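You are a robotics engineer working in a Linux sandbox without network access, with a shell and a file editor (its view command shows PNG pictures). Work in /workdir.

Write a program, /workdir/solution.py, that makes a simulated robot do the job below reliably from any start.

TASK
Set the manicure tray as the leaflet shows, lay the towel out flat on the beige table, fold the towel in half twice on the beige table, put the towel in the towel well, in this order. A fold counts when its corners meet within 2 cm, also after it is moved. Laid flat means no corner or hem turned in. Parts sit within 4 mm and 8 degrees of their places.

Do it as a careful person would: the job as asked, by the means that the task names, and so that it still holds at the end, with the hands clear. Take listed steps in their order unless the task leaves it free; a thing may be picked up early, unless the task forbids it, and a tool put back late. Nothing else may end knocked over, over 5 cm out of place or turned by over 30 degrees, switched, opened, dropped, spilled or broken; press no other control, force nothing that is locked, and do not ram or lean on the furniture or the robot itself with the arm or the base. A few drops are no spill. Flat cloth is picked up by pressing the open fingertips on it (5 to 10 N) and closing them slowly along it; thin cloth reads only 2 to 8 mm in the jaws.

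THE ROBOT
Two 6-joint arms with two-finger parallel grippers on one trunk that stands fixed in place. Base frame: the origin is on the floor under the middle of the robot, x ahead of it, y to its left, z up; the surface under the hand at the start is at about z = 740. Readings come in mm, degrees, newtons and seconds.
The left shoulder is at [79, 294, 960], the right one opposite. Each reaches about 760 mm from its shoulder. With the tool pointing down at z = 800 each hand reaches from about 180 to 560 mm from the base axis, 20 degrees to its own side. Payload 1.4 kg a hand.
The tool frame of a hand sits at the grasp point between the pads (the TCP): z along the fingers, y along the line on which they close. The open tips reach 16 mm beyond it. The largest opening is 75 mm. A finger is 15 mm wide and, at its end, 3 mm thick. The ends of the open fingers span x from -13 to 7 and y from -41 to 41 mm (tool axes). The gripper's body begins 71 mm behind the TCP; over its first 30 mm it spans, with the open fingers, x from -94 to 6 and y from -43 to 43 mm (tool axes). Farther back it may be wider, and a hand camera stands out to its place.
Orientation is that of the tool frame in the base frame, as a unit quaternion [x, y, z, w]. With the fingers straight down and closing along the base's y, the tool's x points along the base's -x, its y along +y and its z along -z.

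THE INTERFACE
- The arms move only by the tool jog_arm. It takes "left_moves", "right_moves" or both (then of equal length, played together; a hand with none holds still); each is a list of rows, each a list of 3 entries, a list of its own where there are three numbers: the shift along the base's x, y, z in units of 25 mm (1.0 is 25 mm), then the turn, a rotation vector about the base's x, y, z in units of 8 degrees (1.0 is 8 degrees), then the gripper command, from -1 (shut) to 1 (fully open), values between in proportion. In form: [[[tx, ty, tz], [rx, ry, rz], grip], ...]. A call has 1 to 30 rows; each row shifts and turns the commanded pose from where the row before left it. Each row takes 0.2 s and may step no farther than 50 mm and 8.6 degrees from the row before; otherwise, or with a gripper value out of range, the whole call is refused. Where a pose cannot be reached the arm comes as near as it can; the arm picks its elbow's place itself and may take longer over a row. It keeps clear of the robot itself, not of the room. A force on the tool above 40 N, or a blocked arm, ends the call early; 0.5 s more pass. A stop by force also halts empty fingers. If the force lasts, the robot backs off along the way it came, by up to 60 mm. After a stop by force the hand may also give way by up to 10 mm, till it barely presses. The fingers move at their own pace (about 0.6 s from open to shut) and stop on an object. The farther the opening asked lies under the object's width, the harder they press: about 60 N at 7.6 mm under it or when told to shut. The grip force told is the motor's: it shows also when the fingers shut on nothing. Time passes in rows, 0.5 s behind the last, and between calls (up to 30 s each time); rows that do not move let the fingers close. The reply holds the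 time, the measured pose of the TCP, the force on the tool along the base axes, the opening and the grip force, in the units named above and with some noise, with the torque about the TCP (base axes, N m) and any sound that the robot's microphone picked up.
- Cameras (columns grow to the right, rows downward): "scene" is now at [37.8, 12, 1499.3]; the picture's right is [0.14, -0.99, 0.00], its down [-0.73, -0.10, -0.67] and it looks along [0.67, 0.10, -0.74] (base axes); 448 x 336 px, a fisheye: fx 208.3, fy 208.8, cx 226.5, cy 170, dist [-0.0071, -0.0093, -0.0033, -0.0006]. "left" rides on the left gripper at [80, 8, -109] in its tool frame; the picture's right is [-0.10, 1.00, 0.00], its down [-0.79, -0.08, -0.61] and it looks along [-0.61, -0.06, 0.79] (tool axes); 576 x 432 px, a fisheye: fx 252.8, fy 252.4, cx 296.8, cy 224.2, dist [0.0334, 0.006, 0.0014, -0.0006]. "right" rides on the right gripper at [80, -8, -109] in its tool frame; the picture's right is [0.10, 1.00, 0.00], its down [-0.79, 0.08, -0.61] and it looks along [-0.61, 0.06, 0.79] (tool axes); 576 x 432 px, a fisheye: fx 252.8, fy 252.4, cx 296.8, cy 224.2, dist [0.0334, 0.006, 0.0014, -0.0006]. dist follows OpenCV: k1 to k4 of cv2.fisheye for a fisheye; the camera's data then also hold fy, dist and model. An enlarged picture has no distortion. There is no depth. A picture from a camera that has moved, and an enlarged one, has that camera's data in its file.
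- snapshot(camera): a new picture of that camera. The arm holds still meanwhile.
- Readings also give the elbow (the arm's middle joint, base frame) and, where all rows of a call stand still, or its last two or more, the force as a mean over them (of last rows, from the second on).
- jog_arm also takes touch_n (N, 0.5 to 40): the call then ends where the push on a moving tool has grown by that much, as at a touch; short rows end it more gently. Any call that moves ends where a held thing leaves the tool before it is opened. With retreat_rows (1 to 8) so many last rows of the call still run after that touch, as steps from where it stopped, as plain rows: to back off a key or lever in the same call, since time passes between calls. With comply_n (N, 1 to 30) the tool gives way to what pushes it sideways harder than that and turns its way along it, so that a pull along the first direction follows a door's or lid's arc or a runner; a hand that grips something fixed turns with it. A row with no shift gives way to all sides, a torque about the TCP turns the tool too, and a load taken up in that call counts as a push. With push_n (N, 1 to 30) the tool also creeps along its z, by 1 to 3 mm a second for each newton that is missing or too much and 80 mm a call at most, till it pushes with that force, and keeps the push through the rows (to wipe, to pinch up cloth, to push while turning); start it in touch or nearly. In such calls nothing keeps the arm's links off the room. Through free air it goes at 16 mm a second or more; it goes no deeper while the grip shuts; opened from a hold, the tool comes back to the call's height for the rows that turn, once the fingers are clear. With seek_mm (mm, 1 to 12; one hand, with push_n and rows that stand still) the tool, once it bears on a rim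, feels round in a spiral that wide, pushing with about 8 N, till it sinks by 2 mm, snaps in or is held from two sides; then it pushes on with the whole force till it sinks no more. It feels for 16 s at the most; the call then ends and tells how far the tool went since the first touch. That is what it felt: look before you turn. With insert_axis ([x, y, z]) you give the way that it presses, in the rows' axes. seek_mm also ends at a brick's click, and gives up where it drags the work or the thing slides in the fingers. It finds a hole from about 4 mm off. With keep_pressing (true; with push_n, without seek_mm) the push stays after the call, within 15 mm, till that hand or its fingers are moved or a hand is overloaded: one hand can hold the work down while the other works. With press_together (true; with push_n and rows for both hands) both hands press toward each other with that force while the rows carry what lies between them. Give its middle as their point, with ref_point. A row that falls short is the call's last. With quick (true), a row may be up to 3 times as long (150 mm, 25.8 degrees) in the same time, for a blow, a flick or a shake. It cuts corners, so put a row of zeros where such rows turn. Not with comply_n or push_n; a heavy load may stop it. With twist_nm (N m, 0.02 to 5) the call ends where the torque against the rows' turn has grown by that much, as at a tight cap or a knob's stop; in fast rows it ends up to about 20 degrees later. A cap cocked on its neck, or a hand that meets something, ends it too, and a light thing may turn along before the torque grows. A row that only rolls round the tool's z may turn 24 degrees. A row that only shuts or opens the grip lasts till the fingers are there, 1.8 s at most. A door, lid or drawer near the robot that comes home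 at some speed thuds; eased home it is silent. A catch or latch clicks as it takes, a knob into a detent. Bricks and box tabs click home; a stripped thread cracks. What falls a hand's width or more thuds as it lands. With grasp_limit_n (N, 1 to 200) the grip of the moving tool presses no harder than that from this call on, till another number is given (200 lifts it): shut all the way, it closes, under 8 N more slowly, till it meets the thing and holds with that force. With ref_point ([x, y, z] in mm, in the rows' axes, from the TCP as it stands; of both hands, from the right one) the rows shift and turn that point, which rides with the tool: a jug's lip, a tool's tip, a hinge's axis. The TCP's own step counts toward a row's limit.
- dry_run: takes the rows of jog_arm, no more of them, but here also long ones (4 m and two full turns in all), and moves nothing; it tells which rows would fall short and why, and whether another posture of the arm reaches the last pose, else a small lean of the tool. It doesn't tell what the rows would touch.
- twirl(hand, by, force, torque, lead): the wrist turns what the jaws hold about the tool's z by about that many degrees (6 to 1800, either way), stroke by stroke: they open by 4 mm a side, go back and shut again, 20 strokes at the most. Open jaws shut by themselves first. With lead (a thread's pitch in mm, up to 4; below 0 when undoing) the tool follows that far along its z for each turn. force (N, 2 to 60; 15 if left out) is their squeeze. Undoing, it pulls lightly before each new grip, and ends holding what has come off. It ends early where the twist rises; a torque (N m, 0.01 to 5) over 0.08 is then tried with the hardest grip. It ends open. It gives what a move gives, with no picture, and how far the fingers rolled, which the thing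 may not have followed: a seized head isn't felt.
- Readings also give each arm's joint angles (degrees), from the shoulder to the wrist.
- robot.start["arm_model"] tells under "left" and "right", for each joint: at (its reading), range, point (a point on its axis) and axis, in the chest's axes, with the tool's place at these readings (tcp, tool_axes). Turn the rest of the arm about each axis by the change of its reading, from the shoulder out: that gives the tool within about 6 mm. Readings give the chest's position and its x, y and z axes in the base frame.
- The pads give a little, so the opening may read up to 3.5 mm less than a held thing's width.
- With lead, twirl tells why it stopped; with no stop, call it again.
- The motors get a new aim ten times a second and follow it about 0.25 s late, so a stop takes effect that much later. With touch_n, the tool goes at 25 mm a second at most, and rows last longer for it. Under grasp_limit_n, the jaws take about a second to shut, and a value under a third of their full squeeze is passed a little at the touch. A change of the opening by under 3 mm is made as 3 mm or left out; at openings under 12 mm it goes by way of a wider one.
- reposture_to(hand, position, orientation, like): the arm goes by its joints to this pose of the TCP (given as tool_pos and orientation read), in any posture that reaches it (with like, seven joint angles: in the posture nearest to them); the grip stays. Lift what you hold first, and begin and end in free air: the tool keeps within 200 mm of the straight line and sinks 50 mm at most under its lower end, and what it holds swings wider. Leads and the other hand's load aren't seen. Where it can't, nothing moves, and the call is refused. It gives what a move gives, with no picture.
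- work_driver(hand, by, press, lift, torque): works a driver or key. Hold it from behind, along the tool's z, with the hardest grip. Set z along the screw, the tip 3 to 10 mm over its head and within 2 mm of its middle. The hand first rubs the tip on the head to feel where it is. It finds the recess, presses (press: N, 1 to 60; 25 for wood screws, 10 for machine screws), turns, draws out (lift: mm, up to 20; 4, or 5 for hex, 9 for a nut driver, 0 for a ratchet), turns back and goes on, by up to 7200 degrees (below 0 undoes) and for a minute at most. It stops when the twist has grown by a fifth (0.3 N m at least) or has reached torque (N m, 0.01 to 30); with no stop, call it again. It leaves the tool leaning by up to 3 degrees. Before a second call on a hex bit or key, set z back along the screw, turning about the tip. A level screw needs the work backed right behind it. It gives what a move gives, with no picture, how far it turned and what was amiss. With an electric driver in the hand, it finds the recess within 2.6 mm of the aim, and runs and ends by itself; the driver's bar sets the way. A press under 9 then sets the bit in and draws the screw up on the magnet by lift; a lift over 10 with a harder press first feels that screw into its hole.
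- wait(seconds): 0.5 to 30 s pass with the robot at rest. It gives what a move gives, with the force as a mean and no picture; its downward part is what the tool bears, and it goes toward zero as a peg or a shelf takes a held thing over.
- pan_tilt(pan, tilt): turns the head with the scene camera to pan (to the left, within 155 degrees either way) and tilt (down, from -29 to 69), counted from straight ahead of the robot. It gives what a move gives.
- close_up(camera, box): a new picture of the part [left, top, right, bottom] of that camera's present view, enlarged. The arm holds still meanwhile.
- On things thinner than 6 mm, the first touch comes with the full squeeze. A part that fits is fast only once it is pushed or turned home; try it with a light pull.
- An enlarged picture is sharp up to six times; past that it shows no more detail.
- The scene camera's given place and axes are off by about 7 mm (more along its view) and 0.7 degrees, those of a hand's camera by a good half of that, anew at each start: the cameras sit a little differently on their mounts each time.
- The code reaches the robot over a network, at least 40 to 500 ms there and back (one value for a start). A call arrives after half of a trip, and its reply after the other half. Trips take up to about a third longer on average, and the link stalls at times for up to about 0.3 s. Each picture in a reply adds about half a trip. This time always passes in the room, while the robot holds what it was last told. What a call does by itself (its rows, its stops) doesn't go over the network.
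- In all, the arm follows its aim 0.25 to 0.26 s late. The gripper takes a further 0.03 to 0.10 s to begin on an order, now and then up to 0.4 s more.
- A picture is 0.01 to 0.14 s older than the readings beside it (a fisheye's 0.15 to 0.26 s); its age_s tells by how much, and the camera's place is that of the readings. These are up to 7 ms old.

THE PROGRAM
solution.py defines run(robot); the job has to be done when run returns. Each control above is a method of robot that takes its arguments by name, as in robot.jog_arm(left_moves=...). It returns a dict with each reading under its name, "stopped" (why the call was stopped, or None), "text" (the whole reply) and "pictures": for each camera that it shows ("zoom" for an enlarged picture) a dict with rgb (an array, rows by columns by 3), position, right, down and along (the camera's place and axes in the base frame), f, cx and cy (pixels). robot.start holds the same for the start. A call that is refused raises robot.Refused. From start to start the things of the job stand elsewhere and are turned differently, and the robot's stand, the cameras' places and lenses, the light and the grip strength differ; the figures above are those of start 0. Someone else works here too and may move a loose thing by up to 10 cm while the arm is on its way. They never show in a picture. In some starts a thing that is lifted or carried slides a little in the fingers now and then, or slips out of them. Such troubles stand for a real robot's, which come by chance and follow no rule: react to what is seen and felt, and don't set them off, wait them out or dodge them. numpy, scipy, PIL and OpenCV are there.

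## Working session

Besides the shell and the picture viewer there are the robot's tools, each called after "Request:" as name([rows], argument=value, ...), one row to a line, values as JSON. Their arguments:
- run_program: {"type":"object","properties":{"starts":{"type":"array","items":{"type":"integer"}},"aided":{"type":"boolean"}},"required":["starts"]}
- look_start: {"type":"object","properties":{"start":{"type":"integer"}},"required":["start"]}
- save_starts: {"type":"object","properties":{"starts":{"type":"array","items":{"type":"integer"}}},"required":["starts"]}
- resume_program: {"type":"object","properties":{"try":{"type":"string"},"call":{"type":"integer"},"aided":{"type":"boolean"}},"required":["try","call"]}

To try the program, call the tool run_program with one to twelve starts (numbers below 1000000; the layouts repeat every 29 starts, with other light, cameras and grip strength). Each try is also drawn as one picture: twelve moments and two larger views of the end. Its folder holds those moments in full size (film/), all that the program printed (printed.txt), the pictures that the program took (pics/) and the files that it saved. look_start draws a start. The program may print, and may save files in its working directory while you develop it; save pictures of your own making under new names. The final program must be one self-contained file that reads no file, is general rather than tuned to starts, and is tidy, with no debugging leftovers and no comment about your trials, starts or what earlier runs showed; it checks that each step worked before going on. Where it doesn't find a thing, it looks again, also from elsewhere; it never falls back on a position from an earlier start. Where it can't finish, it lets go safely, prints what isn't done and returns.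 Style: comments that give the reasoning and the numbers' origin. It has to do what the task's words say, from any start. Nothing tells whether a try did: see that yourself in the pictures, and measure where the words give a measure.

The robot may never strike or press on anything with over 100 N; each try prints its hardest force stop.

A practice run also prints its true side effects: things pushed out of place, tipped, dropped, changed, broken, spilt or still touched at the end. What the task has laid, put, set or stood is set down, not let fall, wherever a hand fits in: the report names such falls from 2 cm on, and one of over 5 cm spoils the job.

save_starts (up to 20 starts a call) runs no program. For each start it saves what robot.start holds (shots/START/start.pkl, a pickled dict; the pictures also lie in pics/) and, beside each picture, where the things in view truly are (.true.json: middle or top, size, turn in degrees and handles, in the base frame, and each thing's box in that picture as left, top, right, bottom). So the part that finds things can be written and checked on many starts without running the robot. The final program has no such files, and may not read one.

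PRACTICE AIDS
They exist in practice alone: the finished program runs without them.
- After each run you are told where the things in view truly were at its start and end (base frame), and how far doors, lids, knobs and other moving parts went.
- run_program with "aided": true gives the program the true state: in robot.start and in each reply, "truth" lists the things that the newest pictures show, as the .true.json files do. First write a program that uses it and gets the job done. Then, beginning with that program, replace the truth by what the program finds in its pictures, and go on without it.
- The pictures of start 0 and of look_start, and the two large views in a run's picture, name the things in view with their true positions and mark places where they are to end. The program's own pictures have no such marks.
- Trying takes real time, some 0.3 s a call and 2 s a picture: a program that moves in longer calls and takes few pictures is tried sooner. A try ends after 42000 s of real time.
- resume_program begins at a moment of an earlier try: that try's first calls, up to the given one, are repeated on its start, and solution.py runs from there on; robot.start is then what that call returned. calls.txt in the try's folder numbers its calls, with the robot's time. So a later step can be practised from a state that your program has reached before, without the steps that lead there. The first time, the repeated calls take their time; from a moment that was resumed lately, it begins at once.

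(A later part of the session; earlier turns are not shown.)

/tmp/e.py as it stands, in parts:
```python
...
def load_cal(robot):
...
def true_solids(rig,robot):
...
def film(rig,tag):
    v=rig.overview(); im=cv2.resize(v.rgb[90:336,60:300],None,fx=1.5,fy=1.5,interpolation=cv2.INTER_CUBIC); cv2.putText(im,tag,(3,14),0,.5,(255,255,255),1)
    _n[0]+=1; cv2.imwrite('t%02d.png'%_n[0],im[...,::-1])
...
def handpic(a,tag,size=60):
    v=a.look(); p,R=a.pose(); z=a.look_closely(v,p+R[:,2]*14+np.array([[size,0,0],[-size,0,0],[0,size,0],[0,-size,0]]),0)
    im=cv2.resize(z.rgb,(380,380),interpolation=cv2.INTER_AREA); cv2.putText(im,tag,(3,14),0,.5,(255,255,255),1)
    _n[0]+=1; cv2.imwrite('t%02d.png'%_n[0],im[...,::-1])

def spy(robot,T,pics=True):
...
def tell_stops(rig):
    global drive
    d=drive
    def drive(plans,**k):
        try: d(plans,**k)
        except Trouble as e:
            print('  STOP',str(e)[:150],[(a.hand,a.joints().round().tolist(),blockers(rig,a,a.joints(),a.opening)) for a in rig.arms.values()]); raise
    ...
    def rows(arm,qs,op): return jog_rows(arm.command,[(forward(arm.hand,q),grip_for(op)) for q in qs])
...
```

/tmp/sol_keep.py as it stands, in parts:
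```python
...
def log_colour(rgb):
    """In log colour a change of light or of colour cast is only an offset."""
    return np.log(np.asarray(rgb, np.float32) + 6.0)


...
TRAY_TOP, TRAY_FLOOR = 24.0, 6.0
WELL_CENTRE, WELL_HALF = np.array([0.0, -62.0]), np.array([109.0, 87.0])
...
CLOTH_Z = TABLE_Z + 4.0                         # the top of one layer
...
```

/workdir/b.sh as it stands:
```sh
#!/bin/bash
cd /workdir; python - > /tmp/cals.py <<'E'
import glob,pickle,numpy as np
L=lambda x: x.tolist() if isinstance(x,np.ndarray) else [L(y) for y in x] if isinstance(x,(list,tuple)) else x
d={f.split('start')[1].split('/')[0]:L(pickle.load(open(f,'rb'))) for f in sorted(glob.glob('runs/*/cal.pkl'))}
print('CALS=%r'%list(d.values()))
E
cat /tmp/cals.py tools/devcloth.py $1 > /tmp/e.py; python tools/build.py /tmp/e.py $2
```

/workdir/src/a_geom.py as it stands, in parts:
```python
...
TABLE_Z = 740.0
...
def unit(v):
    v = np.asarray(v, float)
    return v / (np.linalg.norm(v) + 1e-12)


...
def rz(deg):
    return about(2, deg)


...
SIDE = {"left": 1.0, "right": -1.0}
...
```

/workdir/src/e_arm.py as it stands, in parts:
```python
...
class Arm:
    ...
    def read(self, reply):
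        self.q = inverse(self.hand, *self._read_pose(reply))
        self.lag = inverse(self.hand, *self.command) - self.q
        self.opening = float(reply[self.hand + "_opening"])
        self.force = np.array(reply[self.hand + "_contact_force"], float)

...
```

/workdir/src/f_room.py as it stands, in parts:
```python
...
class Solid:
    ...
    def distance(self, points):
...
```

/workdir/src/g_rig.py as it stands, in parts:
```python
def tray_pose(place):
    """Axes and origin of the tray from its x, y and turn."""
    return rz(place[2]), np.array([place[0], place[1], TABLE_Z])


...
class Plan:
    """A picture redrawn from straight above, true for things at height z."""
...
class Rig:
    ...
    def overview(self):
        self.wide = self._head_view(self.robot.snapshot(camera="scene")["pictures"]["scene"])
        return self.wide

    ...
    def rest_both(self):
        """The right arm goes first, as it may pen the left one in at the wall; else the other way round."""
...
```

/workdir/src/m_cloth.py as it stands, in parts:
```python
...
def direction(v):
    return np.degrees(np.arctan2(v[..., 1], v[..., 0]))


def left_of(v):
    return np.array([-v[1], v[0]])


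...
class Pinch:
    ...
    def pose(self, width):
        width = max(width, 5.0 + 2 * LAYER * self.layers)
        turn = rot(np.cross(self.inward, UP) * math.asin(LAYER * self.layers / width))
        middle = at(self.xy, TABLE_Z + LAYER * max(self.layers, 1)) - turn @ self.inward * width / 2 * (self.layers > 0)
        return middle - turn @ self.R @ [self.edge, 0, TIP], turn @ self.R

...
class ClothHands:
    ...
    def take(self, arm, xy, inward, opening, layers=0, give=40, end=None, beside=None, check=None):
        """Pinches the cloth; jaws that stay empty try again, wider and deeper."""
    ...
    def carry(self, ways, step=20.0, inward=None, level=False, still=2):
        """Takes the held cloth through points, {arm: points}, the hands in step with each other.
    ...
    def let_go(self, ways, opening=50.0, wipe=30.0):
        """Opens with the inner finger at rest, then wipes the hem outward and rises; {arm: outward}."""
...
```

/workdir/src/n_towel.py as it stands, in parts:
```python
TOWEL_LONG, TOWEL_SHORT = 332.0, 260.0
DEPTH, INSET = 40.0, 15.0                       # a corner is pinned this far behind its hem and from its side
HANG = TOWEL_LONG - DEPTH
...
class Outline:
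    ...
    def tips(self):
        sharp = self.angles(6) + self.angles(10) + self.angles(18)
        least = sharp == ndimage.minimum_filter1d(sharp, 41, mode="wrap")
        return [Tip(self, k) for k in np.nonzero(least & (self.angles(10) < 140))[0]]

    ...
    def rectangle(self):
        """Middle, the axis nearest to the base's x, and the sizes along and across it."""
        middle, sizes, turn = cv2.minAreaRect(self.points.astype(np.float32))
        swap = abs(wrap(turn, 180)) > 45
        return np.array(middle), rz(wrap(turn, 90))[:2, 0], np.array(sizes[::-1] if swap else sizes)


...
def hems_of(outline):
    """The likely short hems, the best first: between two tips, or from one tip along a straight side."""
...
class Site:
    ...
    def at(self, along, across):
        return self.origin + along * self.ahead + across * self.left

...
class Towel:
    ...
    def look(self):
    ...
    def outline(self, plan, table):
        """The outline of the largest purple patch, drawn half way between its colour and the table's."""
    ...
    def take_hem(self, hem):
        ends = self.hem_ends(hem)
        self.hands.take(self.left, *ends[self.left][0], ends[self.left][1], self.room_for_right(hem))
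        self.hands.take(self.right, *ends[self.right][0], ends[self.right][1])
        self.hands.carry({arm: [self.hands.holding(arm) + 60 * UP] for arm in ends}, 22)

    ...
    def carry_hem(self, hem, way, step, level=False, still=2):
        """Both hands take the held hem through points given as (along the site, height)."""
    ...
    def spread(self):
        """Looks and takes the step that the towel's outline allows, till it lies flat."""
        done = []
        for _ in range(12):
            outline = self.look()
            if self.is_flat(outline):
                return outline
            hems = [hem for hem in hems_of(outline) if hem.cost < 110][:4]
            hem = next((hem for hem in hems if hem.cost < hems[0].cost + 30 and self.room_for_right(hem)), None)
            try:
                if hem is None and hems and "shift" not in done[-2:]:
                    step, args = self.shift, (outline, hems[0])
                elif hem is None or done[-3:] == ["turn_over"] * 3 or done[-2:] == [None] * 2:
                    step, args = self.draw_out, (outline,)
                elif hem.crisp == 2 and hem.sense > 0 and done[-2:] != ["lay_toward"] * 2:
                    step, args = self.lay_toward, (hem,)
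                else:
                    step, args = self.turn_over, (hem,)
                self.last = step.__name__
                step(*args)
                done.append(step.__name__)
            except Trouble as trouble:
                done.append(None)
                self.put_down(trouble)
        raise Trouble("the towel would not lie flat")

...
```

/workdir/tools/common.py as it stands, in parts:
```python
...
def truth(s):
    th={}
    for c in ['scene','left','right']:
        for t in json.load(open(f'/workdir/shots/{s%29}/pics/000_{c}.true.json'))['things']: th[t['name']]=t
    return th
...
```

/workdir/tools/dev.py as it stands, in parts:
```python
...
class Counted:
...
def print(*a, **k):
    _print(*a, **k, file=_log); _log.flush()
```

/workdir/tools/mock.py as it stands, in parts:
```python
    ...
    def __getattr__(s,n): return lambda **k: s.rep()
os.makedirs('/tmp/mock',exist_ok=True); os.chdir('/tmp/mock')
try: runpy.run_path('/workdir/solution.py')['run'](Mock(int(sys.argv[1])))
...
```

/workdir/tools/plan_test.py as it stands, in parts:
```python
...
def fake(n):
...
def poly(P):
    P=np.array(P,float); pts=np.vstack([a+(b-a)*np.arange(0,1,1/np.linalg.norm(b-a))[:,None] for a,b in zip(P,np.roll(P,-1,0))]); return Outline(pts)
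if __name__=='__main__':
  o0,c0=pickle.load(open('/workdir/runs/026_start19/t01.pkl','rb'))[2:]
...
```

```bash
cd /workdir && cat > exp19.py <<'E'
def near_outline(T,arm,xy,half=110):
    v=arm.look(); pl=Plan(v,np.array(xy)-half,np.array(xy)+half,CLOTH_Z-1,0.6)
    c=log_colour(pl.rgb[pl.seen][::7]); ch=c[:,:2]-c[:,1:]; warm=(ch[:,1]>0.05)&(c.mean(1)>3.8)
    tb=np.median(c[warm],0); T.plan=pl; return T.outline(pl,tb)
def fold1(robot,rig,T,o):
    H=T.hands; a,b=T.left,T.right; S=T.site
    hem=min([h for h in hems_of(o) if h.crisp==2],key=lambda h:h.holds[0][0]@S.ahead); T.take_hem(hem)
    T.carry_hem(hem,[(40,HANG+45),(-10,HANG+45)],24,still=4)
    T.carry_hem(hem,[(0,HANG+10),(120,HANG-45),(235,112),(175,115),(115,75)],14,True)
    c=corners(robot,rig); T.rig.overview(); c=corners(robot,rig); print('before',c.astype(int).tolist()); lo=np.argsort(c[:,2])[:2]; tr=sorted(c[lo,:2].tolist(),key=lambda p:p[1]); got=[]
    for arm,t,across in ((b,tr[0],0),(a,tr[1],260)):
        t=np.array(t); want=S.at(30,across)
        try:
            o=near_outline(T,arm,want); seen(robot,T,'f1 '+arm.hand,o); tip=min([x for x in o.tips() if x.crisp],key=lambda x:np.linalg.norm(x.xy-want)); print(' cam-true',tip.xy-t,'true-want',t-want)
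            got.append(tip.xy if np.linalg.norm(tip.xy-t)<15 else t)
        except (Trouble,ValueError) as e: print(e); got.append(t)
    r,l=got; e=unit(l-r); n=-left_of(e); m=(r+l)/2
    H.carry({arm:[at(m+(DEPTH+15)*n+SIDE[arm.hand]*hem.span/2*e,775),at(m+DEPTH*n+SIDE[arm.hand]*hem.span/2*e,754)] for arm in (b,a)},10,{b:n,a:n},True)
    H.let_go({b:-n,a:-n}); T.last='fold1'
def gaps4(robot,rig):
    c=corners(robot,rig); return spatial.distance.pdist(c[:,:2]).round()
def fold2(robot,rig,T,o,var):
    H=T.hands; a=T.left; mid,n,(L,W)=o.rectangle(); e=left_of(n); d=DEPTH+4; print('packet',L,W)
    p=lambda s,z: at(mid+s*e,TABLE_Z+z); H.take(a,mid+(W/2-d)*e,-e,d+14,2,10); r=W/2-d
    if var==0:
        H.carry({a:[p(r-8,40),p(r*.6,r*.8),p(0,r+4),p(-r*.6,r*.8),p(-r+8,40),p(-r,18)]},12,{a:-e},True); handpic(a,'fold2',120); H.let_go({a:-e},50,40)
    else:
        hang=W-d; x0=W/2-10
        H.carry({a:[p(r,50),p(r-20,hang),p(x0,hang+45)]},16,{a:-e},still=5); film(rig,'hang2'); print(corners(robot,rig).astype(int).tolist())
        H.carry({a:[p(x0-5,hang+10),p(x0-100,hang-40),p(x0-190,78),p(x0-140,80),p(x0-105,60)]},12,{a:-e},True)
        rig.overview(); c=corners(robot,rig); print('before',c.astype(int).tolist()); lo=c[np.argsort(c[:,2])[:2],:2].mean(0)
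        o=near_outline(T,a,mid+(x0-40)*e,130); seen(robot,T,'f2',o)
        t=lo+n*TOWEL_LONG/4-e*d
        H.carry({a:[at(t-10*e,778),at(t,760)]},10,{a:-e},True); H.let_go({a:e})
    T.last='fold2 v%d'%var
def transfer(robot,rig,T,o):
    H=T.hands; a=T.left; mid,n,(L,W)=o.rectangle(); print('packet',L,W); d=DEPTH+10; R,p0=tray_pose(rig.tray); well=(p0+R@np.r_[WELL_CENTRE,0])[:2]; u=R[:2,0]
    u=u*np.sign(u@rz(-35)[:2,0]); xy=mid+(d-L/2)*n
    H.take(a,xy,n,d+14,4,10,(well,u)); hang=L-d; p=lambda s,z: at(well+s*u,TABLE_Z+TRAY_FLOOR+z)
    H.carry({a:[at(xy+10*n,790),at(xy+hang*.6*n,TABLE_Z+hang+20),at(xy+hang*.6*n,TABLE_Z+hang+140)]},14,{a:n},still=3); handpic(a,'hang',120); print(corners(robot,rig).astype(int).tolist(),a.opening)
    H.carry({a:[p(L/2,hang+135),p(L/2,hang+15)]},16,{a:u},True,still=4); film(rig,'over')
    H.carry({a:[p(L/2-45,hang-20),p(d-L/2+15,40),p(d-L/2,22)]},10,{a:u},True); H.let_go({a:-u},50,15); T.last='moved'; print('well',well,direction(u))
def run(robot):
    robot=Counted(robot); rig=load_cal(robot); true_solids(rig,robot); T=Towel(rig); tell_stops(rig); spy(robot,T,False)
    var=int(robot.truth['manicure tray']['centre'][0])%2; print('site',T.site.origin,direction(T.site.ahead),'var',var,rig.front,rig.side)
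    try:
        o=T.spread(); print('FLAT',o.rectangle()[2],o.area)
        fold1(robot,rig,T,o); o=T.look(); print('gaps',gaps4(robot,rig))
        fold2(robot,rig,T,o,var); o=T.look(); print('gaps',gaps4(robot,rig))
        transfer(robot,rig,T,o); o=T.look(); print('gaps',gaps4(robot,rig))
    except Trouble as e: print('TROUBLE',e)
E
sed -i 's/for _ in range(12):\n            outline = self.look()/XX/' src/n_towel.py; python - <<'E'
s=open('/workdir/src/n_towel.py').read()
s=s.replace("for _ in range(12):\n            outline","for _ in range(6):\n            outline")
open('/workdir/src/n_towel.py','w').write(s)
E
cat > /tmp/smoke.py <<'E'
src=open('/workdir/tools/plan_test.py').read(); exec(src[:src.index("if __name__")]); exec(open('/workdir/exp19.py').read())
os.chdir('/tmp/mock')
def seen(*a): pass
def near_outline(T,arm,xy,half=110): S=T.site; return poly([S.at(30,0),S.at(200,0),S.at(200,260),S.at(30,260)])
for n in map(int,sys.argv[1:]):
    m,rig=fake(n); T=Towel(rig); S=T.site; m.n=0
    corners=lambda robot,rig: np.array([at(S.at(30,0),743),at(S.at(30,260),743),at(S.at(80,0),800),at(S.at(80,260),800)])
    P4=lambda a,b,c,d: poly([S.at(a,c),S.at(b,c),S.at(b,d),S.at(a,d)])
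    for name,f in (('f1',lambda:fold1(m,rig,T,P4(0,332,0,260))),('f2a',lambda:fold2(m,rig,T,P4(30,200,0,260),0)),('f2b',lambda:fold2(m,rig,T,P4(30,200,0,260),1)),('tr',lambda:transfer(m,rig,T,P4(30,200,0,135)))):
        try:
            with contextlib.redirect_stdout(io.StringIO()): f(); rig.rest_both()
        except Trouble as e: print(n,name,e,[a.pose()[0].round() for a in rig.arms.values()]); m,rig=fake(n); T=Towel(rig)
E
export OMP_NUM_THREADS=1; (python /tmp/smoke.py 0 2 7 11 16 > /tmp/p1.txt 2>&1 &) ; python /tmp/smoke.py 19 21 25 26 27; sleep 3; cat /tmp/p1.txt; ./b.sh exp19.py; N=1500 python tools/mock.py 0 2>&1 | cut -c1-200 | tail -12; for s in 0 2 7 11 16 19 21 25 26 27; do grep -A12 -- "^--- $s\$" v/all.txt | grep 'manicure tray' | cut -c1-40; done
```

```text
21 f2a the left hand cannot get at the cloth [array([ 256.,  299., 1251.]), array([ 259., -302., 1241.])]
21 f2b the left hand cannot get at the cloth [array([ 263.,  300., 1245.]), array([ 263., -300., 1245.])]
25 f2a the left hand cannot get at the cloth [array([ 256.,  298., 1251.]), array([ 259., -302., 1241.])]
25 f2b the left hand cannot get at the cloth [array([ 263.,  300., 1245.]), array([ 263., -300., 1245.])]
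27 f2a the left hand cannot get at the cloth [array([ 256.,  298., 1251.]), array([ 259., -302., 1241.])]
27 f2b the left hand cannot get at the cloth [array([ 263.,  300., 1245.]), array([ 263., -300., 1245.])]
 pinch left [463.3 261.9] L 2 op 66.0 cost 2 yaw 32 tilt 10 -> 5.5
 pinch right [306. 173.] L 1 op 54.0 cost 8 yaw 79 tilt 20 -> 5.5
turn_over call 87 t 179 [[505, 284, 744], [421, 230, 743], [256, 173, 750], [459, 294, 762]] open 0.28 top 810.0 sides [100 174 236  50] area 239
 pinch left [287.7 184.1] L 0 op 48.0 cost 0 yaw 21 tilt 0 -> 5.5
draw_out call 104 t 213 [[505, 284, 744], [421, 230, 743], [256, 173, 750], [459, 294, 762]] open 0.28 top 810.0 sides [100 174 236  50] area 239
 pinch left [463.3 261.9] L 2 op 66.0 cost 2 yaw 32 tilt 10 -> 5.5
 pinch right [306. 173.] L 1 op 54.0 cost 8 yaw 79 tilt 20 -> 5.5
turn_over call 130 t 271 [[505, 284, 744], [421, 230, 743], [256, 173, 750], [459, 294, 762]] open 0.28 top 810.0 sides [100 174 236  50] area 239
 pinch left [463.3 261.9] L 2 op 66.0 cost 2 yaw 32 tilt 10 -> 5.5
 pinch right [306. 173.] L 1 op 54.0 cost 8 yaw 79 tilt 20 -> 5.5
TROUBLE the towel would not lie flat

   manicure tray {centre: [425, 16, 752]
   manicure tray {centre: [395, -58, 752
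   manicure tray {centre: [424, 35, 752]
   manicure tray {centre: [427, 31, 752]
   manicure tray {centre: [414, -6, 752]
   manicure tray {centre: [430, -27, 752
   manicure tray {centre: [425, 67, 752]
   manicure tray {centre: [508, -10, 752
   manicure tray {centre: [434, -7, 752]
   manicure tray {centre: [474, 87, 752]
```

Request:
run_program(starts=[0,2,7,11,16,19,21,25,26], aided=true)

```text
start 0: the program ran to its end; ended at 325 s after 134 calls; force stops 0; side effects: none; picture: runs/028_start0/film.png
truly, at the start (base frame, mm): manicure tray middle [425.0, 16.0, 752.0], turned -89.0 degrees; hand lotion bottle middle [605.0, -326.0, 768.0], turned -117.0 degrees; cleanser bottle middle [430.0, -504.0, 782.0], turned 74.0 degrees; shine block middle [542.0, -382.0, 782.0], turned 152.0 degrees; salon file middle [522.0, -215.0, 805.0], turned -90.0 degrees; soaking cup middle [308.0, -430.0, 761.0], turned -95.0 degrees; cuticle cream jar middle [244.0, -225.0, 766.0], turned -176.0 degrees; dappen pot middle [470.0, -406.0, 758.0], turned 161.0 degrees; cuticle pusher middle [375.0, -295.0, 806.0], turned -90.0 degrees; towel middle [410.0, 228.0, 764.0], its own corners [[500.0, 294.0, 744.0], [417.0, 238.0, 743.0], [254.0, 177.0, 750.0], [454.0, 303.0, 762.0]], 28% lying open; beige table top [627.0, -390.0, 740.0], turned -90.0 degrees; towel well top [363.0, 15.0, 746.0], turned -89.0 degrees; manicure board middle [410.0, -255.0, 754.0], turned -90.0 degrees
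truly, at the end (base frame, mm): manicure tray middle [425.0, 16.0, 752.0], turned -89.0 degrees; hand lotion bottle middle [605.0, -326.0, 768.0], turned -117.0 degrees; cleanser bottle middle [430.0, -504.0, 782.0], turned 74.0 degrees; shine block middle [542.0, -382.0, 782.0], turned 152.0 degrees; salon file middle [522.0, -215.0, 805.0], turned -90.0 degrees; soaking cup middle [308.0, -430.0, 761.0], turned -95.0 degrees; cuticle cream jar middle [244.0, -225.0, 766.0], turned -176.0 degrees; dappen pot middle [470.0, -406.0, 758.0], turned 161.0 degrees; towel middle [348.0, 3.0, 762.0], its own corners [[408.0, 91.0, 768.0], [233.0, -45.0, 770.0], [433.0, 85.0, 749.0], [428.0, 75.0, 755.0]], 32% lying open; beige table top [627.0, -390.0, 740.0], turned -90.0 degrees; towel well top [363.0, 15.0, 746.0], turned -89.0 degrees

start 2: the program ran to its end; ended at 308 s after 107 calls; force stops 0; side effects: none; picture: runs/028_start2/film.png
truly, at the start (base frame, mm): manicure tray middle [395.0, -58.0, 752.0], turned -5.0 degrees; hand lotion bottle middle [490.0, -350.0, 797.0], turned 58.0 degrees; cleanser bottle middle [382.0, -529.0, 782.0], turned 90.0 degrees; shine block middle [285.0, -410.0, 790.0], turned -176.0 degrees; salon file middle [466.0, -303.0, 805.0], turned -89.0 degrees; soaking cup middle [197.0, -516.0, 761.0], turned 81.0 degrees; cuticle cream jar middle [536.0, -460.0, 762.0], turned -140.0 degrees; dappen pot middle [444.0, -489.0, 758.0], turned -60.0 degrees; cuticle pusher middle [319.0, -385.0, 806.0], turned -89.0 degrees; towel middle [360.0, 171.0, 764.0], its own corners [[473.0, 206.0, 745.0], [372.0, 177.0, 743.0], [197.0, 188.0, 755.0], [425.0, 215.0, 757.0]], 28% lying open; beige table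 top [577.0, -490.0, 740.0], turned -90.0 degrees; towel well top [390.0, -120.0, 746.0], turned -5.0 degrees; manicure board middle [354.0, -344.0, 754.0], turned -89.0 degrees
truly, at the end (base frame, mm): manicure tray middle [395.0, -58.0, 752.0], turned -5.0 degrees; hand lotion bottle middle [490.0, -350.0, 797.0], turned 58.0 degrees; cleanser bottle middle [382.0, -529.0, 782.0], turned 90.0 degrees; shine block middle [285.0, -410.0, 790.0], turned -176.0 degrees; salon file middle [466.0, -303.0, 805.0], turned -89.0 degrees; soaking cup middle [197.0, -516.0, 761.0], turned 81.0 degrees; cuticle cream jar middle [536.0, -460.0, 762.0], turned -140.0 degrees; dappen pot middle [444.0, -489.0, 758.0], turned -60.0 degrees; cuticle pusher middle [319.0, -385.0, 806.0], turned -89.0 degrees; towel middle [488.0, 229.0, 750.0], its own corners [[660.0, 321.0, 752.0], [570.0, 167.0, 743.0], [273.0, 204.0, 747.0], [502.0, 306.0, 762.0]], 47% lying open; towel well top [390.0, -120.0, 746.0], turned -5.0 degrees

start 7: the program ran to its end; ended at 24 s after 19 calls; force stops 0; side effects: none; picture: runs/028_start7/film.png
truly, at the start (base frame, mm): manicure tray middle [424.0, 35.0, 752.0], turned -157.0 degrees; hand lotion bottle middle [531.0, -418.0, 789.0], turned 126.0 degrees; cleanser bottle middle [388.0, -378.0, 755.0], turned 1.0 degrees; shine block middle [341.0, -256.0, 790.0], turned 56.0 degrees; salon file middle [523.0, -215.0, 805.0], turned -90.0 degrees; soaking cup middle [272.0, -341.0, 766.0], turned -170.0 degrees; cuticle cream jar middle [461.0, -367.0, 762.0], turned -144.0 degrees; dappen pot middle [293.0, -261.0, 766.0], turned -168.0 degrees; cuticle pusher middle [375.0, -295.0, 806.0], turned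 -90.0 degrees; towel middle [515.0, 238.0, 768.0], its own corners [[599.0, 310.0, 744.0], [519.0, 248.0, 743.0], [372.0, 165.0, 763.0], [547.0, 315.0, 751.0]], 23% lying open; beige table top [627.0, -390.0, 740.0], turned -90.0 degrees; towel well top [400.0, 92.0, 746.0], turned -157.0 degrees; manicure board middle [410.0, -255.0, 754.0], turned -90.0 degrees
truly, at the end (base frame, mm): manicure tray middle [424.0, 35.0, 752.0], turned -157.0 degrees; hand lotion bottle middle [531.0, -418.0, 789.0], turned 126.0 degrees; cleanser bottle middle [388.0, -378.0, 755.0], turned 1.0 degrees; shine block middle [341.0, -256.0, 790.0], turned 56.0 degrees; salon file middle [523.0, -215.0, 805.0], turned -90.0 degrees; soaking cup middle [272.0, -341.0, 766.0], turned -170.0 degrees; cuticle cream jar middle [461.0, -367.0, 762.0], turned -144.0 degrees; dappen pot middle [293.0, -261.0, 766.0], turned -168.0 degrees; cuticle pusher middle [375.0, -295.0, 806.0], turned -90.0 degrees; towel middle [515.0, 238.0, 768.0], its own corners [[599.0, 310.0, 744.0], [519.0, 248.0, 743.0], [372.0, 165.0, 763.0], [547.0, 315.0, 751.0]], 23% lying open; beige table top [627.0, -390.0, 740.0], turned -90.0 degrees; towel well top [400.0, 92.0, 746.0], turned -157.0 degrees

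start 11: the program ran to its end; ended at 251 s after 92 calls; force stops 0; side effects: none; picture: runs/028_start11/film.png
truly, at the start (base frame, mm): manicure tray middle [427.0, 31.0, 752.0], turned 169.0 degrees; hand lotion bottle middle [463.0, -464.0, 789.0], turned 178.0 degrees; cleanser bottle middle [624.0, -253.0, 782.0], turned -70.0 degrees; shine block middle [366.0, -492.0, 782.0], turned -173.0 degrees; salon file middle [523.0, -215.0, 805.0], turned -90.0 degrees; soaking cup middle [609.0, -359.0, 761.0], turned -146.0 degrees; cuticle cream jar middle [390.0, -396.0, 762.0], turned 166.0 degrees; dappen pot middle [291.0, -265.0, 766.0], turned -54.0 degrees; cuticle pusher middle [375.0, -295.0, 806.0], turned -90.0 degrees; towel middle [410.0, 258.0, 764.0], its own corners [[506.0, 312.0, 744.0], [418.0, 260.0, 743.0], [259.0, 213.0, 747.0], [461.0, 342.0, 747.0]], 29% lying open; beige table top [627.0, -390.0, 740.0], turned -90.0 degrees; towel well top [439.0, 92.0, 746.0], turned 169.0 degrees; manicure board middle [410.0, -255.0, 754.0], turned -90.0 degrees
truly, at the end (base frame, mm): manicure tray middle [427.0, 31.0, 752.0], turned 169.0 degrees; hand lotion bottle middle [463.0, -464.0, 789.0], turned 178.0 degrees; cleanser bottle middle [624.0, -253.0, 782.0], turned -70.0 degrees; shine block middle [366.0, -492.0, 782.0], turned -173.0 degrees; salon file middle [523.0, -215.0, 805.0], turned -90.0 degrees; soaking cup middle [609.0, -359.0, 761.0], turned -146.0 degrees; cuticle cream jar middle [390.0, -396.0, 762.0], turned 166.0 degrees; dappen pot middle [291.0, -265.0, 766.0], turned -54.0 degrees; towel middle [343.0, 338.0, 746.0], its own corners [[294.0, 471.0, 749.0], [256.0, 225.0, 749.0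], [245.0, 221.0, 743.0], [274.0, 471.0, 743.0]], 52% lying open; beige table top [627.0, -390.0, 740.0], turned -90.0 degrees; towel well top [439.0, 92.0, 746.0], turned 169.0 degrees

start 16: the program ran to its end; ended at 291 s after 114 calls; force stops 0; side effects: none; picture: runs/028_start16/film.png
truly, at the start (base frame, mm): manicure tray middle [414.0, -6.0, 752.0], turned -79.0 degrees; hand lotion bottle middle [270.0, -291.0, 797.0], turned 104.0 degrees; cleanser bottle middle [592.0, -247.0, 755.0], turned -90.0 degrees; shine block middle [439.0, -470.0, 782.0], turned 2.0 degrees; salon file middle [512.0, -210.0, 805.0], turned -90.0 degrees; soaking cup middle [504.0, -409.0, 761.0], turned 66.0 degrees; cuticle cream jar middle [289.0, -209.0, 770.0], turned -90.0 degrees; dappen pot middle [585.0, -328.0, 758.0], turned -136.0 degrees; cuticle pusher middle [365.0, -291.0, 806.0], turned -90.0 degrees; towel middle [384.0, 307.0, 763.0], its own corners [[495.0, 340.0, 745.0], [401.0, 313.0, 743.0], [221.0, 313.0, 751.0], [448.0, 366.0, 752.0]], 28% lying open; beige table top [627.0, -390.0, 740.0], turned -90.0 degrees; towel well top [353.0, -18.0, 746.0], turned -79.0 degrees; manicure board middle [400.0, -251.0, 754.0], turned -90.0 degrees
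truly, at the end (base frame, mm): manicure tray middle [414.0, -6.0, 752.0], turned -79.0 degrees; hand lotion bottle middle [270.0, -291.0, 797.0], turned 104.0 degrees; cleanser bottle middle [592.0, -247.0, 755.0], turned -90.0 degrees; shine block middle [439.0, -470.0, 782.0], turned 2.0 degrees; salon file middle [512.0, -210.0, 805.0], turned -90.0 degrees; soaking cup middle [504.0, -409.0, 761.0], turned 66.0 degrees; cuticle cream jar middle [289.0, -209.0, 770.0], turned -90.0 degrees; dappen pot middle [585.0, -328.0, 758.0], turned -136.0 degrees; cuticle pusher middle [365.0, -291.0, 806.0], turned -90.0 degrees; towel middle [448.0, 243.0, 752.0], its own corners [[260.0, 246.0, 777.0], [412.0, 199.0, 743.0], [492.0, 241.0, 743.0], [559.0, 334.0, 751.0]], 38% lying open; beige table top [627.0, -390.0, 740.0], turned -90.0 degrees; towel well top [353.0, -18.0, 746.0], turned -79.0 degrees

start 19: the program ran to its end; ended at 352 s after 124 calls; force stops 0; side effects: none; picture: runs/028_start19/film.png
truly, at the start (base frame, mm): manicure tray middle [430.0, -27.0, 752.0], turned -97.0 degrees; hand lotion bottle middle [353.0, -473.0, 789.0], turned -71.0 degrees; cleanser bottle middle [503.0, -442.0, 782.0], turned 173.0 degrees; shine block middle [339.0, -259.0, 790.0], turned 156.0 degrees; salon file middle [523.0, -215.0, 805.0], turned -90.0 degrees; soaking cup middle [265.0, -266.0, 769.0], turned -77.0 degrees; cuticle cream jar middle [468.0, -218.0, 770.0], turned -88.0 degrees; dappen pot middle [557.0, -302.0, 766.0], turned -144.0 degrees; cuticle pusher middle [375.0, -295.0, 806.0], turned -90.0 degrees; towel middle [460.0, 303.0, 762.0], its own corners [[560.0, 357.0, 744.0], [469.0, 311.0, 743.0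], [300.0, 265.0, 758.0], [513.0, 375.0, 754.0]], 29% lying open; beige table top [627.0, -390.0, 740.0], turned -90.0 degrees; towel well top [368.0, -19.0, 746.0], turned -97.0 degrees; manicure board middle [410.0, -255.0, 754.0], turned -90.0 degrees
truly, at the end (base frame, mm): manicure tray middle [430.0, -27.0, 752.0], turned -97.0 degrees; hand lotion bottle middle [353.0, -473.0, 789.0], turned -71.0 degrees; cleanser bottle middle [503.0, -442.0, 782.0], turned 173.0 degrees; shine block middle [339.0, -259.0, 790.0], turned 156.0 degrees; salon file middle [523.0, -215.0, 805.0], turned -90.0 degrees; soaking cup middle [265.0, -266.0, 769.0], turned -77.0 degrees; cuticle cream jar middle [468.0, -218.0, 770.0], turned -88.0 degrees; dappen pot middle [557.0, -302.0, 766.0], turned -144.0 degrees; towel middle [375.0, -12.0, 761.0], its own corners [[301.0, 54.0, 749.0], [326.0, 65.0, 749.0], [378.0, 50.0, 749.0], [330.0, 84.0, 767.0]], 27% lying open; beige table top [627.0, -390.0, 740.0], turned -90.0 degrees; towel well top [368.0, -19.0, 746.0], turned -97.0 degrees

start 21: the program ran to its end; ended at 282 s after 106 calls; force stops 0; side effects: none; picture: runs/028_start21/film.png
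truly, at the start (base frame, mm): manicure tray middle [425.0, 67.0, 752.0], turned 172.0 degrees; hand lotion bottle middle [600.0, -325.0, 789.0], turned 86.0 degrees; cleanser bottle middle [436.0, -225.0, 790.0], turned 47.0 degrees; shine block middle [486.0, -198.0, 790.0], turned 84.0 degrees; salon file middle [518.0, -210.0, 805.0], turned -90.0 degrees; soaking cup middle [272.0, -392.0, 761.0], turned 17.0 degrees; cuticle cream jar middle [524.0, -438.0, 762.0], turned 9.0 degrees; dappen pot middle [311.0, -295.0, 766.0], turned -130.0 degrees; cuticle pusher middle [370.0, -289.0, 806.0], turned -90.0 degrees; towel middle [467.0, 304.0, 763.0], its own corners [[572.0, 350.0, 745.0], [476.0, 313.0, 743.0], [305.0, 295.0, 750.0], [524.0, 372.0, 749.0]], 28% lying open; beige table top [628.0, -390.0, 740.0], turned -90.0 degrees; towel well top [434.0, 128.0, 746.0], turned 172.0 degrees; manicure board middle [405.0, -250.0, 754.0], turned -90.0 degrees
truly, at the end (base frame, mm): manicure tray middle [425.0, 67.0, 752.0], turned 172.0 degrees; hand lotion bottle middle [600.0, -325.0, 789.0], turned 86.0 degrees; cleanser bottle middle [436.0, -225.0, 790.0], turned 47.0 degrees; shine block middle [486.0, -198.0, 790.0], turned 84.0 degrees; salon file middle [518.0, -210.0, 805.0], turned -90.0 degrees; soaking cup middle [272.0, -392.0, 761.0], turned 17.0 degrees; cuticle cream jar middle [524.0, -438.0, 762.0], turned 9.0 degrees; dappen pot middle [311.0, -295.0, 766.0], turned -130.0 degrees; cuticle pusher middle [370.0, -289.0, 806.0], turned -90.0 degrees; towel middle [483.0, 350.0, 752.0], its own corners [[686.0, 339.0, 743.0], [509.0, 318.0, 743.0], [279.0, 311.0, 747.0], [451.0, 316.0, 742.0]], 43% lying open; beige table top [628.0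, -390.0, 740.0], turned -90.0 degrees; towel well top [434.0, 128.0, 746.0], turned 172.0 degrees

start 25: the program ran to its end; ended at 272 s after 101 calls; force stops 0; side effects: none; picture: runs/028_start25/film.png
truly, at the start (base frame, mm): manicure tray middle [508.0, -10.0, 752.0], turned -1.0 degrees; hand lotion bottle middle [351.0, -535.0, 789.0], turned 96.0 degrees; cleanser bottle middle [530.0, -276.0, 790.0], turned 29.0 degrees; shine block middle [528.0, -445.0, 752.0], turned 0.0 degrees; salon file middle [573.0, -265.0, 805.0], turned -90.0 degrees; soaking cup middle [312.0, -436.0, 761.0], turned -35.0 degrees; cuticle cream jar middle [379.0, -240.0, 770.0], turned 88.0 degrees; dappen pot middle [612.0, -430.0, 758.0], turned -22.0 degrees; cuticle pusher middle [425.0, -345.0, 806.0], turned -90.0 degrees; towel middle [517.0, 248.0, 763.0], its own corners [[613.0, 309.0, 744.0], [527.0, 258.0, 743.0], [357.0, 207.0, 747.0], [568.0, 321.0, 763.0]], 29% lying open; beige table top [678.0, -440.0, 740.0], turned -90.0 degrees; towel well top [507.0, -72.0, 746.0], turned -1.0 degrees; manicure board middle [460.0, -305.0, 754.0], turned -90.0 degrees
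truly, at the end (base frame, mm): manicure tray middle [508.0, -10.0, 752.0], turned -1.0 degrees; hand lotion bottle middle [351.0, -535.0, 789.0], turned 96.0 degrees; cleanser bottle middle [530.0, -276.0, 790.0], turned 29.0 degrees; shine block middle [528.0, -445.0, 752.0], turned 0.0 degrees; salon file middle [573.0, -265.0, 805.0], turned -90.0 degrees; soaking cup middle [312.0, -436.0, 761.0], turned -35.0 degrees; cuticle cream jar middle [379.0, -240.0, 770.0], turned 88.0 degrees; dappen pot middle [612.0, -430.0, 758.0], turned -22.0 degrees; cuticle pusher middle [425.0, -345.0, 806.0], turned -90.0 degrees; towel middle [371.0, 280.0, 747.0], its own corners [[311.0, 401.0, 749.0], [296.0, 154.0, 748.0], [276.0, 160.0, 743.0], [294.0, 417.0, 743.0]], 52% lying open; beige table top [678.0, -440.0, 740.0], turned -90.0 degrees; towel well top [507.0, -72.0, 746.0], turned -1.0 degrees

start 26: the program ran to its end; ended at 347 s after 132 calls; force stops 0; side effects: none; picture: runs/028_start26/film.png
truly, at the start (base frame, mm): manicure tray middle [434.0, -7.0, 752.0], turned -80.0 degrees; hand lotion bottle middle [588.0, -310.0, 789.0], turned -178.0 degrees; cleanser bottle middle [239.0, -229.0, 782.0], turned -165.0 degrees; shine block middle [476.0, -379.0, 782.0], turned 127.0 degrees; salon file middle [523.0, -215.0, 805.0], turned -90.0 degrees; soaking cup middle [357.0, -506.0, 761.0], turned 7.0 degrees; cuticle cream jar middle [609.0, -484.0, 762.0], turned -92.0 degrees; dappen pot middle [365.0, -249.0, 766.0], turned 33.0 degrees; cuticle pusher middle [375.0, -295.0, 806.0], turned -90.0 degrees; towel middle [428.0, 185.0, 763.0], its own corners [[524.0, 246.0, 744.0], [437.0, 194.0, 743.0], [268.0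, 146.0, 753.0], [479.0, 257.0, 765.0]], 28% lying open; beige table top [627.0, -390.0, 740.0], turned -90.0 degrees; towel well top [373.0, -17.0, 746.0], turned -80.0 degrees; manicure board middle [410.0, -255.0, 754.0], turned -90.0 degrees
truly, at the end (base frame, mm): manicure tray middle [434.0, -7.0, 752.0], turned -80.0 degrees; hand lotion bottle middle [588.0, -310.0, 789.0], turned -178.0 degrees; cleanser bottle middle [239.0, -229.0, 782.0], turned -165.0 degrees; shine block middle [476.0, -379.0, 782.0], turned 127.0 degrees; salon file middle [523.0, -215.0, 805.0], turned -90.0 degrees; soaking cup middle [357.0, -506.0, 761.0], turned 7.0 degrees; cuticle cream jar middle [609.0, -484.0, 762.0], turned -92.0 degrees; dappen pot middle [365.0, -249.0, 766.0], turned 33.0 degrees; towel middle [388.0, -6.0, 762.0], its own corners [[289.0, 19.0, 758.0], [297.0, 33.0, 751.0], [310.0, 38.0, 749.0], [301.0, 29.0, 771.0]], 26% lying open; beige table top [627.0, -390.0, 740.0], turned -90.0 degrees; towel well top [373.0, -17.0, 746.0], turned -80.0 degrees
```

```bash
cd /workdir; for d in runs/028_*; do echo "== $d"; grep -v '^DBG calib' $d/log.txt | sed -E 's/call [0-9]+ //; s/\[\[.*\]\] open/open/; s/ sides.*area/ area/; s/ op [0-9.]+//' | cut -c1-130 | awk '/^ pinch/{printf "  %s L%s %s|", substr($2,1,1), $(NF-8), $NF; next} {print}'; done
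```

```text
== runs/028_start0
site [245. 156.] 0.0 var 1 214.0 518.0
None t 8 open 0.28 top 810.0 area 247
  l L2 5.5|  r L1 3.9|turn_over t 84 open 0.78 top 769.0 area 684
  l L1 4.0|  r L1 4.9|lay_toward t 158 open 1.0 top 749.0 area 873
FLAT [341.  262.8] 87399.03481616406
  l L1 3.9|  r L1 5.6|before [[356, 411, 817], [363, 163, 806], [267, 151, 743], [258, 407, 744]]
f1 right t 213 open 0.57 top 828.0 area 63
 cam-true [116.7   0.1] true-want [-7.6 -5. ]
f1 left t 213 open 0.57 top 828.0 area 101
 cam-true [-2.3 -0.7] true-want [-16.5  -8.7]
fold1 t 232 open 0.52 top 765.0 area 452
gaps [247. 256.  24.  16. 247. 254.]
packet 176.67478942871094 268.7799072265625
  l L2 7.1|[[286, 449, 995], [348, 408, 765], [316, 415, 751], [311, 462, 994]]
before [[276, 314, 789], [343, 385, 743], [311, 419, 746], [289, 335, 775]]
f2 t 266 open 0.31 top 822.0 area 236
fold2 v1 t 277 open 0.27 top 789.0 area 256
gaps [ 6. 40. 23. 46. 25. 56.]
packet 199.2109832763672 150.58541870117188
  l L4 8.9|[[434, 401, 1042], [342, 274, 923], [430, 403, 1051], [451, 415, 1024]] 8.4
well [362.    8.7] -90.37374336589525
moved t 324 open 0.32 top 804.0 area 259
gaps [222.  26.  26. 239. 229.  11.]
== runs/028_start11
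site [245. 232.] -7.499999999999999 var 1 208.0 531.0
None t 9 open 0.29 top 809.0 area 247
  l L2 6.0|  r L1 3.6|turn_over t 89 open 0.77 top 758.0 area 656
  l L1 4.0|  r L1 6.4|lay_toward t 166 open 1.0 top 750.0 area 863
FLAT [340.5 263.7] 86393.84249182802
  l L1 6.0|  r L1 4.0|before [[379, 474, 812], [356, 222, 812], [261, 222, 743], [287, 477, 743]]
f1 right t 227 open 0.56 top 827.0 area 142
 cam-true [ 1.7 -1.7] true-want [-13.7  -5.6]
f1 left t 227 open 0.56 top 827.0 area 253
 cam-true [ 44.9 117.1] true-want [-21.5  -7.9]
fold1 t 249 open 0.52 top 765.0 area 443
gaps [249. 255.  20.  12. 247. 252.]
packet 173.4500274658203 268.3677673339844
TROUBLE the left hand cannot get at the cloth
== runs/028_start16
site [245. 176.] 0.0 var 0 204.0 534.0
None t 9 open 0.28 top 806.0 area 238
  l L2 4.9|  r L1 3.0|turn_over t 90 open 0.31 top 793.0 area 294
  l L0 2.7|shift t 129 open 0.31 top 786.0 area 262
  l L0 8.4|draw_out t 176 open 0.42 top 782.0 area 347
  l L0 5.3|draw_out t 217 open 0.39 top 782.0 area 347
  l L0 8.0|shift t 252 open 0.38 top 779.0 area 338
  l L0 8.7|TROUBLE the towel would not lie flat
== runs/028_start19
site [245. 136.] 0.0 var 0 210.0 527.0
None t 10 open 0.29 top 808.0 area 256
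  l L2 3.4|  r L1 4.0|turn_over t 92 open 0.86 top 759.0 area 744
  l L1 4.0|  r L1 4.7|lay_toward t 175 open 1.0 top 750.0 area 866
FLAT [341.2 262.6] 86675.39770174003
  l L1 4.3|  r L1 5.0|before [[353, 396, 817], [359, 146, 800], [279, 125, 743], [253, 380, 743]]
f1 right t 237 open 0.55 top 829.0 area 137
 cam-true [-1.5  0.5] true-want [  5.  -10.2]
f1 left t 237 open 0.55 top 829.0 area 112
 cam-true [-2.6 -2.3] true-want [-21.6 -15.3]
fold1 t 260 open 0.52 top 764.0 area 450
gaps [246. 260.  30.  18. 238. 251.]
packet 173.57559204101562 271.8216857910156
  l L2 7.8|fold2 v0 t 293 open 0.27 top 794.0 area 246
gaps [27. 21. 26. 16.  4. 18.]
packet 183.9749298095703 143.59521484375
  l L4 9.6|[[359, 147, 1019], [349, 169, 1020], [336, 171, 1011], [367, 171, 1045]] 9.3
well [366.8 -17.5] -96.86928183011922
moved t 350 open 0.27 top 779.0 area 244
gaps [27. 77. 42. 54. 19. 59.]
== runs/028_start2
site [245. 140.] 0.0 var 1 184.0 436.0
None t 10 open 0.28 top 811.0 area 238
  l L0 7.8|shift t 45 open 0.3 top 803.0 area 262
  l L2 8.3|  r L1 3.6|turn_over t 132 open 0.39 top 778.0 area 350
  l L0 8.3|draw_out t 174 open 0.4 top 778.0 area 336
  l L0 6.0|shift t 216 open 0.42 top 777.0 area 348
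  l L0 7.3|draw_out t 264 open 0.47 top 771.0 area 404
  l L0 6.8|TROUBLE the towel would not lie flat
== runs/028_start21
site [245. 264.] -7.499999999999999 var 1 196.0 534.0
None t 9 open 0.28 top 807.0 area 242
  l L2 4.2|  r L1 6.5|turn_over t 94 open 0.68 top 766.0 area 584
  l L0 7.2|shift t 128 open 0.63 top 769.0 area 541
  l L0 7.6|draw_out t 175 open 0.44 top 779.0 area 376
  l L0 6.8|  STOP the arm stopped: stopped in row 4 (left hand): the held thing left the tool; the commanded pose is now the measured one [('
Towel: the arm stopped: stopped in row 4 (left hand): the held thing left the tool; the commanded pose is now the measured one
draw_out t 207 open 0.44 top 775.0 area 372
  l L0 7.6|shift t 239 open 0.44 top 773.0 area 372
  l L0 8.4|TROUBLE the towel would not lie flat
== runs/028_start25
site [280. 160.] -2.5 var 0 268.0 472.0
None t 9 open 0.29 top 808.0 area 266
  l L2 0.0|  l L2 4.0|  r L1 3.7|turn_over t 110 open 0.82 top 762.0 area 713
  l L1 5.6|  r L1 3.8|lay_toward t 190 open 1.0 top 749.0 area 867
FLAT [341.5 261.7] 86739.56225898885
  l L1 4.0|  r L1 3.7|before [[399, 409, 811], [384, 157, 797], [289, 158, 743], [308, 416, 743]]
f1 right t 249 open 0.57 top 822.0 area 153
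 cam-true [-2.3 -4.8] true-want [-20.4   0.3]
f1 left t 249 open 0.57 top 822.0 area 78
 cam-true [-1.4 -5.1] true-want [-12.4  -1.9]
fold1 t 270 open 0.52 top 765.0 area 461
gaps [247. 244.  23.  21. 263. 258.]
packet 180.7935791015625 268.77410888671875
TROUBLE the left hand cannot get at the cloth
== runs/028_start26
site [245. 172.] 0.0 var 0 192.0 535.0
None t 10 open 0.28 top 808.0 area 255
  l L2 3.7|  r L1 4.4|  STOP the arm stopped: row 2 (row 2: the arm is stretched; short by 4.0 mm and 0.0 degrees) [('left', [13.0, 54.0, -16.0, -49.0, 
Towel: the arm stopped: row 2 (row 2: the arm is stretched; short by 4.0 mm and 0.0 degrees)
turn_over t 94 open 0.76 top 766.0 area 681
  l L1 4.1|  r L1 4.1|lay_toward t 172 open 1.0 top 749.0 area 870
FLAT [340.8 263.4] 87015.6218795589
  l L1 4.1|  r L1 3.7|before [[361, 429, 816], [360, 179, 800], [275, 157, 743], [258, 415, 745]]
f1 right t 231 open 0.56 top 827.0 area 148
 cam-true [-0.9 -1.9] true-want [  0.1 -14.5]
f1 left t 231 open 0.56 top 827.0 area 76
 cam-true [-3.8 -1.3] true-want [-16.3 -16.7]
fold1 t 254 open 0.52 top 766.0 area 450
gaps [246. 256.  13.  11. 249. 258.]
packet 173.82449340820312 269.89459228515625
  l L2 4.8|fold2 v0 t 290 open 0.27 top 797.0 area 245
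gaps [14. 14. 24. 11. 25. 34.]
packet 192.0052947998047 139.44651794433594
  l L4 8.8|[[369, 178, 1021], [361, 187, 1017], [337, 216, 1010], [400, 202, 1042]] 8.5
well [363.2 -10.1] -79.25179016443707
moved t 344 open 0.26 top 784.0 area 240
gaps [16. 28. 16. 14.  6. 13.]
== runs/028_start7
site [235. 252.] -7.499999999999999 var 0 202.0 521.0
None t 10 open 0.23 top 811.0 area 210
Towel: the left hand cannot get at the towel
shift t 10 open 0.23 top 811.0 area 210
Towel: the left hand cannot get at the towel
shift t 10 open 0.23 top 811.0 area 210
Towel: the left hand cannot get at the towel
shift t 10 open 0.23 top 811.0 area 210
Towel: the left hand cannot get at the towel
shift t 10 open 0.23 top 811.0 area 210
Towel: the left hand cannot get at the towel
shift t 10 open 0.23 top 811.0 area 210
Towel: the left hand cannot get at the towel
TROUBLE the towel would not lie flat
```

```bash
cd /workdir && cat > tools/rows.py <<'E'
# rows.py out height run-prefix [starts]: one row of own pictures for each start
import sys,glob,cv2,numpy as np
out,h,pre=sys.argv[1],int(sys.argv[2]),sys.argv[3]; rows=[]
ds=[f'/workdir/runs/{pre}_start{s}' for s in sys.argv[4:]] or sorted(glob.glob(f'/workdir/runs/{pre}_*'))
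for d in ds:
    ims=[cv2.imread(f) for f in sorted(glob.glob(d+'/t*.png'))]
    if not ims: continue
    ims=[cv2.resize(i,None,fx=min(h/400,h/i.shape[0]),fy=min(h/400,h/i.shape[0]),interpolation=cv2.INTER_AREA) for i in ims]
    r=np.hstack([np.pad(i,((0,h-i.shape[0]),(0,3),(0,0))) for i in ims]); cv2.putText(r,d.split('start')[1],(2,h-5),0,.6,(0,255,255),2); rows.append(r)
w=max(r.shape[1] for r in rows); cv2.imwrite(out,np.vstack([np.pad(r,((0,0),(0,w-r.shape[1]),(0,0))) for r in rows]))
E
python tools/rows.py v/m.png 200 028 0 2 11 16 19 21 25 26
```

```text
(no output)
```

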